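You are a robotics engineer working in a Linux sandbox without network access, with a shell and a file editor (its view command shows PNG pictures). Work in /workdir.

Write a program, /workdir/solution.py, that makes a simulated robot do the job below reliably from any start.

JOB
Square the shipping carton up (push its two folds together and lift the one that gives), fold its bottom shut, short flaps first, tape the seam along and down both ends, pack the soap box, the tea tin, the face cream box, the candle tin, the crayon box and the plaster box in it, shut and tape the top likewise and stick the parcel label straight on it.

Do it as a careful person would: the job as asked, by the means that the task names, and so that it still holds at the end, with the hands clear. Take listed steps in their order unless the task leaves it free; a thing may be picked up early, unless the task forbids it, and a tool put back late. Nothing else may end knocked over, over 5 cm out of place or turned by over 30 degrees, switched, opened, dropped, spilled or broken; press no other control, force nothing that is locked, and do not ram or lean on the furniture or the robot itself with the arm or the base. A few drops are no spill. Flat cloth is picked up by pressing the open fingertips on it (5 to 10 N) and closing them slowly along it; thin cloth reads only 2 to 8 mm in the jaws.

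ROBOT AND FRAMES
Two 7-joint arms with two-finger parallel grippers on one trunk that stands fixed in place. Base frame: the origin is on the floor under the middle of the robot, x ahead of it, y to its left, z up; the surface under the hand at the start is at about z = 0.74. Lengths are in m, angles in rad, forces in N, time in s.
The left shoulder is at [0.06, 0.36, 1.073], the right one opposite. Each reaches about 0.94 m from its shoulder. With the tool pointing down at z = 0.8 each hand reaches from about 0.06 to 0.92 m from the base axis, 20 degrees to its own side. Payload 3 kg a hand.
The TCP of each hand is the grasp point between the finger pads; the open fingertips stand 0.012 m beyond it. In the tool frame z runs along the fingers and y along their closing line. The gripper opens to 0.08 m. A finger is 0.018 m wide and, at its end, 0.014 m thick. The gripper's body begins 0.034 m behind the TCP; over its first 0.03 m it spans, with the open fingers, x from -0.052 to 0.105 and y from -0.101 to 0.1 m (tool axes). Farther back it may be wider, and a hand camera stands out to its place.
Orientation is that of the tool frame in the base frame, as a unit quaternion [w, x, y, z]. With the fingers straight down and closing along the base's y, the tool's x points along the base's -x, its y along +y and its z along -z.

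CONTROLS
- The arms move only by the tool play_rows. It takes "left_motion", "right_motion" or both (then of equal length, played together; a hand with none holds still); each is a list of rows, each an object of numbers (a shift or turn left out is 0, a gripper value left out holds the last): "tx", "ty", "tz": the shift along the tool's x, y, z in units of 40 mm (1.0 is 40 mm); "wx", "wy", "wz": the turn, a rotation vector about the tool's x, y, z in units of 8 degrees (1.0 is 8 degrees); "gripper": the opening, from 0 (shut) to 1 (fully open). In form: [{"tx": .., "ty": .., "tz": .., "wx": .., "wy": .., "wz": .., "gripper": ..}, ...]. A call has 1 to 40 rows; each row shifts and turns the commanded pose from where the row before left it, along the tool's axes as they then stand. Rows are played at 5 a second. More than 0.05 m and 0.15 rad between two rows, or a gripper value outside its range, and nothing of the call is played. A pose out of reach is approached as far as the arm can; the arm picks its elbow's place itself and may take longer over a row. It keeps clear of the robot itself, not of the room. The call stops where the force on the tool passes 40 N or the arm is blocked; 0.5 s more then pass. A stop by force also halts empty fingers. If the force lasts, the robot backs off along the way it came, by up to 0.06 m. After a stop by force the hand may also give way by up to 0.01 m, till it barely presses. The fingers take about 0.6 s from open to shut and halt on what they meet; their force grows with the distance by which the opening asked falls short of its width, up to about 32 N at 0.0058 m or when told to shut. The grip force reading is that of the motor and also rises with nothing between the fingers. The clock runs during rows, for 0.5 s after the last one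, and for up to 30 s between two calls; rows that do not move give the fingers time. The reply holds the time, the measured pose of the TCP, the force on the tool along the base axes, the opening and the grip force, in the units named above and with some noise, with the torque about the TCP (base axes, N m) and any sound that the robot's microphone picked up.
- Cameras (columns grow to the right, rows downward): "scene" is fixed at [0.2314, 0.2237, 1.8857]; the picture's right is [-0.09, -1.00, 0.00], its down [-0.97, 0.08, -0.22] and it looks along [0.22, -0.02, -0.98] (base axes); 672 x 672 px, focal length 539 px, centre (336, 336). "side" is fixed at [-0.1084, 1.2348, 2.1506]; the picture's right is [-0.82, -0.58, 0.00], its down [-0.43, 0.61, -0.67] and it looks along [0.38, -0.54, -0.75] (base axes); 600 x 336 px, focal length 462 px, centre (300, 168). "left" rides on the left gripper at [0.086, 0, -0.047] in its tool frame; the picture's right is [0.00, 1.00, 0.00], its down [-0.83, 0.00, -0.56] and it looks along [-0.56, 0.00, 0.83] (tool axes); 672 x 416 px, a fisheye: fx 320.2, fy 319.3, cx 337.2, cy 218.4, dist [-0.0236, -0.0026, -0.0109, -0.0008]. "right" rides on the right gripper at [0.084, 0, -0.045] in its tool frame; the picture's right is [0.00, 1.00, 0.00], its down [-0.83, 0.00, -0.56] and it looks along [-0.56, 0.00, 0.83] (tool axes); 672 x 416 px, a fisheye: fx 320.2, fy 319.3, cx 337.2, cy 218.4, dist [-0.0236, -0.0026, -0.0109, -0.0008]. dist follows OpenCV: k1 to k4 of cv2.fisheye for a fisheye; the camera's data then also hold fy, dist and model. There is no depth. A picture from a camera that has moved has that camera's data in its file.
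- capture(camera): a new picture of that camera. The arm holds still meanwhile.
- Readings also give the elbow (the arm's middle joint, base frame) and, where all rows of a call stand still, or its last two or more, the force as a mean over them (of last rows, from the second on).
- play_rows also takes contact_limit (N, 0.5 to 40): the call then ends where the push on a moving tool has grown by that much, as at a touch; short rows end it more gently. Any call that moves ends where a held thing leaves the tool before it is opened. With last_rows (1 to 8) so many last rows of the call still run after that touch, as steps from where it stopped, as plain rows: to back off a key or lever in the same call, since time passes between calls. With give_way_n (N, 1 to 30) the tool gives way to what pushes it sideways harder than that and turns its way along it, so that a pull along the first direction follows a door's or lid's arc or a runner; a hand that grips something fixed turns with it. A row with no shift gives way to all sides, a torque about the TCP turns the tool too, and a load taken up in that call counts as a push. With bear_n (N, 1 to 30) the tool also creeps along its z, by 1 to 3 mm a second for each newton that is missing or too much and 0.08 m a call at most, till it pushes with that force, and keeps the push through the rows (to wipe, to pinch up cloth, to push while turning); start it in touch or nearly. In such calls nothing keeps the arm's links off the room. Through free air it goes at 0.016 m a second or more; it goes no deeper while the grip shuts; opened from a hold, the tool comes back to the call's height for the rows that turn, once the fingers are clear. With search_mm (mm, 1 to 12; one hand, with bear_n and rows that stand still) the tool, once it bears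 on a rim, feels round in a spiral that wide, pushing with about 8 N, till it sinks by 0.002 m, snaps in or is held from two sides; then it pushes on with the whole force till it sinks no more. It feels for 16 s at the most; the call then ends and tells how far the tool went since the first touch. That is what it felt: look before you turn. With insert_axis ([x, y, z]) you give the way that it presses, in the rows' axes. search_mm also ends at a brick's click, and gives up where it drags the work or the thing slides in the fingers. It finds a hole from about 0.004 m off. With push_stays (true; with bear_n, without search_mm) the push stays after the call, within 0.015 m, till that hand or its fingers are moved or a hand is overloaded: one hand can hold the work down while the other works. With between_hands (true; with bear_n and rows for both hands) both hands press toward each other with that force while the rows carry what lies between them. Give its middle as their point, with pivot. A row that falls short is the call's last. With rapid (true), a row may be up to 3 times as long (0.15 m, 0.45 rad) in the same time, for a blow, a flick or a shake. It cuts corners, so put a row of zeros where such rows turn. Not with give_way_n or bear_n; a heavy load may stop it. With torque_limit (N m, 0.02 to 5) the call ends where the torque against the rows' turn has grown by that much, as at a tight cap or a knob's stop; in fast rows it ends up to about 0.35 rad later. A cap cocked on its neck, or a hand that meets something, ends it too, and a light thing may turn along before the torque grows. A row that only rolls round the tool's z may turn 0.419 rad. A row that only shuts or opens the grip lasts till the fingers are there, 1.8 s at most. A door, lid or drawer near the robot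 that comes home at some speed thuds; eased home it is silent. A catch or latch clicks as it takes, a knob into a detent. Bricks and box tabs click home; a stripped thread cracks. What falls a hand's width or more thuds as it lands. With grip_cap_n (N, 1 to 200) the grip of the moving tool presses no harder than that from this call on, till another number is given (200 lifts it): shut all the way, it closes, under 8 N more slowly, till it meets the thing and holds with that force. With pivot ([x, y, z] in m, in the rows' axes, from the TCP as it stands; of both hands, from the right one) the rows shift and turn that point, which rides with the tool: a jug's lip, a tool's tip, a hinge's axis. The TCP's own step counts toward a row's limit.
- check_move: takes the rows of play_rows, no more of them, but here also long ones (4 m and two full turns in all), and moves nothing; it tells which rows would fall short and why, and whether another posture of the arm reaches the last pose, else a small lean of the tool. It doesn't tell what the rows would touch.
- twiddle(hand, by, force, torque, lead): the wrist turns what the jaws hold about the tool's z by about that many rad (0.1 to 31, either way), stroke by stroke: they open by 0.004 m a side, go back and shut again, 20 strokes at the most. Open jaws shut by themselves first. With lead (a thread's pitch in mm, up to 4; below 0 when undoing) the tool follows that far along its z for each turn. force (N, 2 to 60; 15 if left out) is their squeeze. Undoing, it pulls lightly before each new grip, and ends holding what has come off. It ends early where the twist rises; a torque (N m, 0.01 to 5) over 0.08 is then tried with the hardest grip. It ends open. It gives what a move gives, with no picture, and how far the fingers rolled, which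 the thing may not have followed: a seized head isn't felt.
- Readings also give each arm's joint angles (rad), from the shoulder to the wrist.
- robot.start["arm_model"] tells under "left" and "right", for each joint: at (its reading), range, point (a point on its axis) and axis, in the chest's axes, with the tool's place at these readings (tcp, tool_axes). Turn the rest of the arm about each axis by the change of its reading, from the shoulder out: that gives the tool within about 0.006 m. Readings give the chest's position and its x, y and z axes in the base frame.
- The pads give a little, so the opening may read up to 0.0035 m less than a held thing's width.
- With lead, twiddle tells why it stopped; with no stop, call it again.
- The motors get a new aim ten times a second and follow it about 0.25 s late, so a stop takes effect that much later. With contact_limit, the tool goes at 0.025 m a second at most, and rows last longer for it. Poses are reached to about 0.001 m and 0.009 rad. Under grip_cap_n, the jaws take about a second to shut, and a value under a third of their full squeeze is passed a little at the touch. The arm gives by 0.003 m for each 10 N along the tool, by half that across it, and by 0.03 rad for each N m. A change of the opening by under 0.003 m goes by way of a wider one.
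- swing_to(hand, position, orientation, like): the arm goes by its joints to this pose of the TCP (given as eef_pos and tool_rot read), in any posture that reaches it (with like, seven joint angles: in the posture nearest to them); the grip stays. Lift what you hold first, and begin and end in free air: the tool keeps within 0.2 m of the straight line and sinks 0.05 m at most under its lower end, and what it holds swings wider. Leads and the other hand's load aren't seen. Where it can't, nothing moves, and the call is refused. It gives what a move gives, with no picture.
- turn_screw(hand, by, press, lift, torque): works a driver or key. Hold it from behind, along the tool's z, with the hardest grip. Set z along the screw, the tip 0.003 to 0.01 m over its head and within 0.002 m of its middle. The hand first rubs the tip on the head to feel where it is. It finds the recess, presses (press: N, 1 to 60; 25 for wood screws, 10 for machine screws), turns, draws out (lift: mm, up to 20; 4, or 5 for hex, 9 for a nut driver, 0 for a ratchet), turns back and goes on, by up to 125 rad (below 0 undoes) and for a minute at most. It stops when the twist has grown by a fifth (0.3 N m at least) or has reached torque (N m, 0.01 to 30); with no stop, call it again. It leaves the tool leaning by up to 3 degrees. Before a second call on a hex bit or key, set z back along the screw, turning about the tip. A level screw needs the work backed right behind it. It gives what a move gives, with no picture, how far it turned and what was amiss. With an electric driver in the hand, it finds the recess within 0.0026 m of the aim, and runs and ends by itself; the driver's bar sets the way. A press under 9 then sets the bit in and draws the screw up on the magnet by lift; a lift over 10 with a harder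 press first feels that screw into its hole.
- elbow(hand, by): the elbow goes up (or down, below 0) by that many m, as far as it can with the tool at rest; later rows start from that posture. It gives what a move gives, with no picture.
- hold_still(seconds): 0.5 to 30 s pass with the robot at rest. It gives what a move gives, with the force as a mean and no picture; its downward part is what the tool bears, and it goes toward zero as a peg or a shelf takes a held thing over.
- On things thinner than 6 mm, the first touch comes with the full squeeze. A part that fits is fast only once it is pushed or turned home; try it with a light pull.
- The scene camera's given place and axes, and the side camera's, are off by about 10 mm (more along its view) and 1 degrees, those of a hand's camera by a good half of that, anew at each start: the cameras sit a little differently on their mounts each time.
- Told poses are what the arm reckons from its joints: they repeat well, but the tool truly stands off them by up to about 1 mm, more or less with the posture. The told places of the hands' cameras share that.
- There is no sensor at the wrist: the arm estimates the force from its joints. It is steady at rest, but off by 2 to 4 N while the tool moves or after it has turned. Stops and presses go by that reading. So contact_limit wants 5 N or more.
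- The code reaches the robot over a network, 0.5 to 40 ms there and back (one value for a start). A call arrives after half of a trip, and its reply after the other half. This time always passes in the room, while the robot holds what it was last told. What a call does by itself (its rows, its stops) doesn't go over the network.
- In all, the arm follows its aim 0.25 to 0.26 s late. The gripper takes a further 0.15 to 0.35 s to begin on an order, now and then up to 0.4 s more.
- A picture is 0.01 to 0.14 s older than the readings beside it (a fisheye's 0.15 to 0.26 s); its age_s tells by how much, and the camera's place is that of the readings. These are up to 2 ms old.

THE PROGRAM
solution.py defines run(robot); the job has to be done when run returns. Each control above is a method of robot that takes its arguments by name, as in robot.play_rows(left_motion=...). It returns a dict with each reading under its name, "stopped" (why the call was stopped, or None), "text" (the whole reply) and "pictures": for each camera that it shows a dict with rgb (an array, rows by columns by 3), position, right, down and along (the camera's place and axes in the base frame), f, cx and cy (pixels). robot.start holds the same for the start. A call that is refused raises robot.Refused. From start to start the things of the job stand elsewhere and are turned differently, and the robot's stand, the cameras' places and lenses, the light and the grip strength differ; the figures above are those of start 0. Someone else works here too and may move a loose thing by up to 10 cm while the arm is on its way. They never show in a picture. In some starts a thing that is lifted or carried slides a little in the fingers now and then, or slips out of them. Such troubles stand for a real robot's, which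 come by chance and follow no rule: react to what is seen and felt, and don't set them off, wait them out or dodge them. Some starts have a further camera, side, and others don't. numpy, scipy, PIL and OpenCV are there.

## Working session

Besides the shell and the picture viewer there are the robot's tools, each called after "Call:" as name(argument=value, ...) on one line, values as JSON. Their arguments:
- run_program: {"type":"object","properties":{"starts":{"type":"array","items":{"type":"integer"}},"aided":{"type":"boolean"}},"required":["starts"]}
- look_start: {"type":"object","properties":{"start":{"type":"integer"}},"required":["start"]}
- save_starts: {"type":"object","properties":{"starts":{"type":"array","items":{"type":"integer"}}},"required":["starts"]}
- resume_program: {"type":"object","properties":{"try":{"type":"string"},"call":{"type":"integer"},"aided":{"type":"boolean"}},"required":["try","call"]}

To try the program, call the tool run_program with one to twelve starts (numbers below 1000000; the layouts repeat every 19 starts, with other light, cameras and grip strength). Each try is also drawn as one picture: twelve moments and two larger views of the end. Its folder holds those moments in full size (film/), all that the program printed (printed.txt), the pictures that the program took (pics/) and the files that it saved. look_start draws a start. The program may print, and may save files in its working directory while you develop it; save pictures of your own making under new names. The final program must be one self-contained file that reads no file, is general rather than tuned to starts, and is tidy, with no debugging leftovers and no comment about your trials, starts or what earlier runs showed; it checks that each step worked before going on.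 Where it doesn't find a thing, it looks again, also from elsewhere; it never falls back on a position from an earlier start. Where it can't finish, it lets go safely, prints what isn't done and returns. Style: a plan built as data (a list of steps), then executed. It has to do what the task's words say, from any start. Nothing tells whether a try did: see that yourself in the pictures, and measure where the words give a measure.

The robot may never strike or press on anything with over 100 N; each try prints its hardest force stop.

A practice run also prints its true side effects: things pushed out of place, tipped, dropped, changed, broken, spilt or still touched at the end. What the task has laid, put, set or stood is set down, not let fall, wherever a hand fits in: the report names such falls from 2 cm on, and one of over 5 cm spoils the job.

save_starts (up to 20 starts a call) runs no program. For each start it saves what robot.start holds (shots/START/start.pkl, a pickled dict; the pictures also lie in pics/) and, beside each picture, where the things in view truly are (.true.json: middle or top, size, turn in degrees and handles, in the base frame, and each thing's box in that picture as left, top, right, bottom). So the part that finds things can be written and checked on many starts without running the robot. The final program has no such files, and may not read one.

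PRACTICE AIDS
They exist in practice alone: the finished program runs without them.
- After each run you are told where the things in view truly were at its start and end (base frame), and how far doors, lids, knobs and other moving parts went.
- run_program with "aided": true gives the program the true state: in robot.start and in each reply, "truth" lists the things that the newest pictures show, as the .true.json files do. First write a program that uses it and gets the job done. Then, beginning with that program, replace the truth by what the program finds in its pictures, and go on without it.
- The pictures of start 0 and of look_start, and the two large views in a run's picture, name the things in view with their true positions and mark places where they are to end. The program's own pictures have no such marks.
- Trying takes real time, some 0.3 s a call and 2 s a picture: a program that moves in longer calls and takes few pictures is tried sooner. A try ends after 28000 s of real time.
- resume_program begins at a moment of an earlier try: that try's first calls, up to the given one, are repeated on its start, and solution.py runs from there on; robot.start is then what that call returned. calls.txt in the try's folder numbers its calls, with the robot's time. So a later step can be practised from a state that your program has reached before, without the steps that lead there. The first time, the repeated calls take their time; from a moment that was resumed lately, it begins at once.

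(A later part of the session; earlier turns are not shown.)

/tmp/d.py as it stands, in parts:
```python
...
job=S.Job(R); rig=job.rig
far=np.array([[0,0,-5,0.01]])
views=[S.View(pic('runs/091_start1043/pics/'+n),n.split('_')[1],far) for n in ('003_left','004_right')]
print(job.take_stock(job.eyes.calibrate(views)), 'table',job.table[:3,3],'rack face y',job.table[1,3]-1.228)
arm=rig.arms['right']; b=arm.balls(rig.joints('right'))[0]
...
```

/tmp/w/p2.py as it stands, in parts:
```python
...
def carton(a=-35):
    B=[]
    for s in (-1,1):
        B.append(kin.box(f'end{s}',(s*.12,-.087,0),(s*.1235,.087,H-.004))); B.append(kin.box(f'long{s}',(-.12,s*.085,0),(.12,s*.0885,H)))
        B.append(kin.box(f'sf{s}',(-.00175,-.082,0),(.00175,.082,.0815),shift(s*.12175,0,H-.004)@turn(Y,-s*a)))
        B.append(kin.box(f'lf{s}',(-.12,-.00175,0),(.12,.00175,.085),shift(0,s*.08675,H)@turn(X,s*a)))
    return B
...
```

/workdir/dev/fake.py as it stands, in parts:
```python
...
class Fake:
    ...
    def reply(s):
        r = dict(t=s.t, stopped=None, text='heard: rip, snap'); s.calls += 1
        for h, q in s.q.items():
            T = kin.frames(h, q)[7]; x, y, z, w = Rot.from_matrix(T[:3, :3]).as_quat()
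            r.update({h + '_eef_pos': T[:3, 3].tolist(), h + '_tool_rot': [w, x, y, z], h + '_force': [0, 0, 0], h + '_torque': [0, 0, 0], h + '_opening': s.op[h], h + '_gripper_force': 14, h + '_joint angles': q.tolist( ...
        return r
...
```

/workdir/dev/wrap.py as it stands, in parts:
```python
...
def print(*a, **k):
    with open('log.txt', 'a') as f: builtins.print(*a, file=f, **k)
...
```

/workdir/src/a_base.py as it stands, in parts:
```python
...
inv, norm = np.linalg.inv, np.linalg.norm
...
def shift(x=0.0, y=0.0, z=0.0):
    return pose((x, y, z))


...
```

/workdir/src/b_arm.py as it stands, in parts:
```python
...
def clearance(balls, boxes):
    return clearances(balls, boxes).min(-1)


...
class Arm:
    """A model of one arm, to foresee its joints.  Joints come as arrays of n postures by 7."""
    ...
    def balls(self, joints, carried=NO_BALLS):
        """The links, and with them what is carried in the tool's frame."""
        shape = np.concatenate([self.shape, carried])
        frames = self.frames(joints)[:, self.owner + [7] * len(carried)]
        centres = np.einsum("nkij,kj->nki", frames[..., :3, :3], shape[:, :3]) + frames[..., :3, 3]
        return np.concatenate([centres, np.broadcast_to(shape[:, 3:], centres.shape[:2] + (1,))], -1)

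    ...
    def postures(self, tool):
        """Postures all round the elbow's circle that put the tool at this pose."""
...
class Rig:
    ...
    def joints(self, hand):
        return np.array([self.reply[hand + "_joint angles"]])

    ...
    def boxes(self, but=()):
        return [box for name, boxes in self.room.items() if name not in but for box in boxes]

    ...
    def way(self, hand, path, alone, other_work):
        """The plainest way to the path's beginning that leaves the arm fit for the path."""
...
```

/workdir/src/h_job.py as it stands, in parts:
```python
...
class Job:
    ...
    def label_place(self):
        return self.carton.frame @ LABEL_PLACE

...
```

```bash
cd /workdir; sed -n 738,770p solution.py; sed -n 995,1020p solution.py; cat runs/091_start1043/pics/003_left.json; grep -n "def look_round" -A12 solution.py; sed -i "s/('003_left','004_right')/('003_left','004_right','010_left','011_right','015_left','016_right','019_left','020_right','024_left','025_right')/" /tmp/d.py; timeout 100 python3 /tmp/d.py
```

```text
    def __init__(self, picture, hand, robot_balls):
        self.hand, self.lens = hand, picture
        self.told = self.frame = pose(picture["position"]) @ axes(vec(*picture["along"]), vec(*picture["right"]))
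        self.centre, self.focal = vec(picture["cx"], picture["cy"]), vec(picture["f"], picture["fy"])
        self.light = np.log(picture["rgb"].astype("f4") + 8)
        rows, columns = self.light.shape[:2]
        pixels = np.stack(np.meshgrid(np.arange(2, columns, 4), np.arange(2, rows, 4)), -1)
        rays, clear = self.rays(pixels), norm(pixels - self.centre, axis=-1) < 330
        for ball in robot_balls:
            way = ball[:3] - self.eye
            if norm(way) > ball[3] + 0.02:
                clear &= rays @ way < math.sqrt(way @ way - ball[3] ** 2)
        clear[[0, -1]] = False
        self.clear = cv2.resize(clear.astype("f4"), (columns, rows), interpolation=cv2.INTER_NEAREST)
        smooth = cv2.GaussianBlur(self.light, (0, 0), 0.9)
        self.slopes = [cv2.Sobel(smooth, -1, 1 - k, k) / 8 for k in (0, 1)]
        self.masks = {}

    @property
    def eye(self):
        return self.frame[:3, 3]

    def correct(self, mount, wood):
        """Allows for how the camera sits on its mount, and sorts the pixels by colour."""
        self.frame = self.told @ mount
        light = cv2.GaussianBlur(self.light, (0, 0), 0.8) - wood
        tint, shade = light[..., ::2] - light[..., 1:2], light.mean(-1)
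        nearest = np.argmin([((tint - colour) ** 2).sum(-1) for colour in COLOURS.values()], axis=0)
        self.masks = masks = {name: nearest == k for k, name in enumerate(COLOURS)}
        shade -= np.median(shade[(self.clear > 0) & (masks["wood"] | (masks["wood"].mean() < 0.03))])
        masks["white"], masks["dark"] = masks["grey"] & (shade > 0.15), masks["grey"] & (shade <= 0.15)
        return self

                       if best.distance < 0.72 * second.distance], axis=0)

    def mounts(values):
        return {hand: pose(v[:3], Rotation.from_rotvec(v[3:]).as_matrix())
                for hand, v in zip(HANDS, values.reshape(2, 6))}

    def meeting(values, pairs):
        """By how many pixels each pair of rays miss each other, and at what height."""
        mount = mounts(values)
        frames = np.array([view.told @ mount[view.hand] for view in views])
        one, two = frames[pairs[:, :2].astype(int).T]
        a = np.einsum("nij,nj->ni", one[:, :3, :3], pairs[:, 2:5])
        b = np.einsum("nij,nj->ni", two[:, :3, :3], pairs[:, 5:])
        base, normal = two[:, :3, 3] - one[:, :3, 3], np.cross(a, b)
        far_a, far_b = ((np.cross(base, ray) * normal).sum(1) / (normal ** 2).sum(1) for ray in (b, a))
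        miss = views[0].focal[0] * (base * unit(normal)).sum(1) / np.hypot(far_a, far_b)
        return miss, one[:, 2, 3] + far_a * a[:, 2]

    values, usual = np.zeros(12), np.tile([0.006] * 3 + [0.008] * 3, 2)
    miss, height = meeting(values, pairs)
    pairs = pairs[(np.abs(miss) < 20) & (height > TABLE - 0.06) & (height < TABLE + 0.3)]
    if len(pairs) < 60:
        raise Trouble("the pictures show too little to set the hands' cameras by")
    for leeway in (4, 1, 0.4):
        values = least_squares(lambda v: np.r_[meeting(v, pairs)[0], 0.4 * v / usual], values,
                               loss="cauchy", f_scale=leeway, x_scale=usual).x
{"position": [0.3328, 0.4498, 1.1667], "right": [0.0, 1.0, -0.0006], "down": [0.8272, 0.0004, 0.562], "along": [0.562, -0.0006, -0.8272], "f": 320.2, "cx": 337.2, "cy": 218.4, "fy": 319.3, "dist": [-0.0236, -0.0026, -0.0109, -0.0008], "model": "fisheye", "age_s": 0.214}1622:    def look_round(self, aside):
1623-        views = []
1624-        for stations in ROUND:
1625-            self.rig.reach(*(pose(vec(x, y, z) + aside) @ turn(X, roll) @ turn(Z, yaw) @ turn(Y, pitch) @ DOWN
1626-                             for x, y, z, yaw, pitch, roll in stations))
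1627-            views += self.eyes.take()
1628-        return views
1629-
1630-    def survey(self):
1631-        """Looks over the table, and again from elsewhere while something is missing."""
1632-        views = []
1633-        for aside in ((0, 0, 0), (0.03, 0.07, -0.03), (-0.04, -0.04, 0.05)):
1634-            views += self.look_round(aside)
[] table [0.452 0.606 0.74 ] rack face y -0.6219999999999988
joints [[ 0.737 -1.222  0.122  2.829 -0.517  0.742 -1.792]] low [-2.862 -1.728 -2.862  0.105 -2.862 -0.576 -3.648] high [2.862 1.728 2.862 3.037 2.862 3.124 2.077]
rack clearance [[ 0.193  0.193  0.193  0.193  0.193  0.193  0.151  0.186  0.22   0.255
   0.181  0.141  0.102  0.092  0.07   0.048  0.063  0.066  0.068  0.076
   0.048  0.019 -0.009  0.045  0.079  0.112  0.115  0.14   0.164  0.25
   0.269  0.289  0.308  0.328  0.348  0.331  0.351  0.324  0.31   0.384
   0.39   0.395  0.401  0.405  0.41   0.469  0.482  0.495]] outermost [[-0.104 -0.575  1.265  0.056]
 [-0.132 -0.547  1.26   0.056]
 [-0.099 -0.521  1.299  0.056]
 [-0.111 -0.514  1.157  0.06 ]]
goal [ 0.464 -0.144  1.094] (np.float64(0.22823572372039694), 116.11193819968442)
0 127 clear range -0.061 0.279 nearest [ 0.53  -0.423 -0.084  2.531  0.217  0.767 -0.735] 0.119 best [-1.237 -1.578  1.005  2.402  1.493  1.942 -1.496]
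0.04 128 clear range -0.054 0.279 nearest [ 0.523 -0.46  -0.081  2.458  0.195  0.876 -0.706] 0.114 best [-1.26  -1.508  0.936  2.329  1.417  1.961 -1.481]
0.1 131 clear range -0.041 0.277 nearest [ 0.541 -0.488 -0.097  2.327  0.162  1.03  -0.663] 0.107 best [-1.304 -1.413  0.846  2.2    1.333  2.01  -1.453]
0.17 134 clear range -0.021 0.275 nearest [ 0.535 -0.481 -0.092  2.145  0.152  1.204 -0.635] 0.109 best [-1.37  -1.305  0.763  2.02   1.275  2.089 -1.41 ]
```

```bash
cd /workdir; for d in runs/087_* runs/091_*; do echo $d $(stat -c %y $d/pics/003_left.png $d/printed.txt 2>/dev/null| cut -c12-19); done; cat >> /tmp/d.py <<'E'
rig.room['carton']=job.carton._replace(upper=(90,)*4,lower=(90,)*4).boxes(); rig.room['items']=[]
end=job.label_place()@S.shift(-0.06,-0.06,0.08)@S.LABEL_PINCH
hit=rig.joints('right')[0].copy(); E=arm.postures(end); print(len(E))
for q in E[::max(1,len(E)//9)]:
    rig.reply=dict(rig.reply); rig.reply['right_joint angles']=list(q); rig.aim['right']=end
    w=rig.way('right',[goal],True,rig.joints('left'))
    cl=S.clearance(arm.balls(w.trail)[:,S.Arm.AT_SHOULDER:],rig.room['rack'])
    print(q,'strain %.2f'%w.strain,'rows',len(w.before),'swings',np.array(w.swings),'rack %.3f %.3f'%(cl[0],cl.min()),'to hit %.2f'%np.linalg.norm(w.trail-hit,axis=1).min())
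E
timeout 80 python3 /tmp/d.py | tail -22
```

```text
runs/087_start1026 00:00:00 20:47:03
runs/087_start1027 00:00:00 20:46:56
runs/087_start1028 00:00:00 20:45:47
runs/087_start1029 00:00:00 20:44:02
runs/087_start1030 00:00:00 20:44:43
runs/087_start1031 00:00:00 20:46:33
runs/087_start1032 00:00:00 20:47:28
runs/087_start1033 00:00:00 20:47:13
runs/091_start1034 00:00:00 22:03:52
runs/091_start1035 00:00:00 22:06:04
runs/091_start1036 00:00:00 22:05:57
runs/091_start1037 00:00:00 22:03:55
runs/091_start1038 00:00:00 22:02:46
runs/091_start1039 00:00:00 22:10:14
runs/091_start1040 00:00:00 22:05:20
runs/091_start1041 00:00:00 22:05:05
runs/091_start1042 00:00:00 22:07:58
runs/091_start1043 00:00:00 22:03:13
runs/091_start1044 00:00:00 22:06:13
runs/091_start1052 00:00:00 22:03:52
0.17 134 clear range -0.021 0.275 nearest [ 0.535 -0.481 -0.092  2.145  0.152  1.204 -0.635] 0.109 best [-1.37  -1.305  0.763  2.02   1.275  2.089 -1.41 ]
251
[ 2.077  1.047 -1.586  2.229 -2.067 -0.574 -1.481] strain 0.06 rows 2 swings [[ 1.355 -0.252 -0.524  2.626 -0.982  1.166  0.016]
 [ 0.457 -0.47  -0.023  2.415  0.222  0.934 -0.721]] rack 0.241 0.113 to hit 1.57
[ 2.044  0.847 -1.443  2.151 -2.5   -0.448 -1.094] strain 0.06 rows 2 swings [[ 1.355 -0.256 -0.521  2.625 -0.992  1.168  0.032]
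 [ 0.457 -0.47  -0.023  2.415  0.222  0.934 -0.721]] rack 0.236 0.113 to hit 1.57
[ 1.903  0.591 -1.046  2.112  2.82  -0.415 -0.133] strain 0.11 rows 2 swings [[ 1.233 -0.252 -0.005  2.743  0.743  0.672 -1.092]
 [ 1.156 -0.596 -0.63   2.415 -0.23   0.935 -0.376]] rack 0.230 0.029 to hit 1.68
[ 1.773  0.484 -0.818  2.163  2.424 -0.462  0.255] strain 0.25 rows 2 swings [[ 1.095 -0.061  0.103  2.715  1.328  0.735 -0.417]
 [-0.076 -0.52   0.437  2.395  0.507  1.019 -0.936]] rack 0.229 0.168 to hit 1.80
[ 2.392 -1.585 -1.46   2.596 -2.151  1.889 -2.859] strain 0.08 rows 2 swings [[ 2.354 -0.912 -0.366  2.431 -1.264  1.428 -1.624]
 [ 0.659 -0.482 -0.202  2.419  0.109  0.92  -0.635]] rack 0.035 0.035 to hit 1.31
[ 2.373  0.624 -1.513  2.681  0.048  0.072 -3.633] strain 0.06 rows 2 swings [[ 0.639 -0.311 -0.527  2.457  0.074  1.183 -1.689]
 [ 0.457 -0.47  -0.023  2.415  0.222  0.934 -0.721]] rack 0.210 0.098 to hit 1.36
[ 2.462  1.35  -1.449  2.538  1.455  0.626  1.704] strain 0.12 rows 2 swings [[ 1.881 -0.837 -0.491  2.83   0.707  0.846  0.366]
 [ 0.351 -0.471  0.071  2.413  0.278  0.945 -0.764]] rack 0.222 0.029 to hit 1.59
[-0.772 -0.593  1.594  2.679 -0.143  0.074 -3.49 ] strain 0.06 rows 2 swings [[ 0.452 -0.783  0.642  2.394  0.076  1.282 -2.388]
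 [ 0.457 -0.47  -0.023  2.415  0.222  0.934 -0.721]] rack 0.252 0.120 to hit 1.11
[-0.787 -0.487  1.518  2.641 -0.657  0.121 -3.103] strain 0.06 rows 2 swings [[ 0.427 -1.364  0.335  2.856  0.135  0.718 -2.118]
 [ 0.351 -0.471  0.071  2.413  0.278  0.945 -0.764]] rack 0.247 0.060 to hit 0.78
[-0.769 -0.194  1.467  2.563 -1.216  0.35  -2.715] strain 0.06 rows 2 swings [[ 0.199 -0.398  0.531  2.746 -0.008  1.355 -1.077]
 [ 0.56  -0.474 -0.114  2.418  0.165  0.926 -0.678]] rack 0.224 0.107 to hit 1.30
```

```bash
cd /workdir; cmp solution.py runs/091_start1052/solution.py && echo "same as the tested program"; python3 -B -c "import ast;ast.parse(open('solution.py').read());print('parses')"; grep -n "open(\|pickle\|truth\|imwrite\|np.load\|np.save" solution.py; wc -l solution.py
```

```text
same as the tested program
parses
2668 solution.py
```

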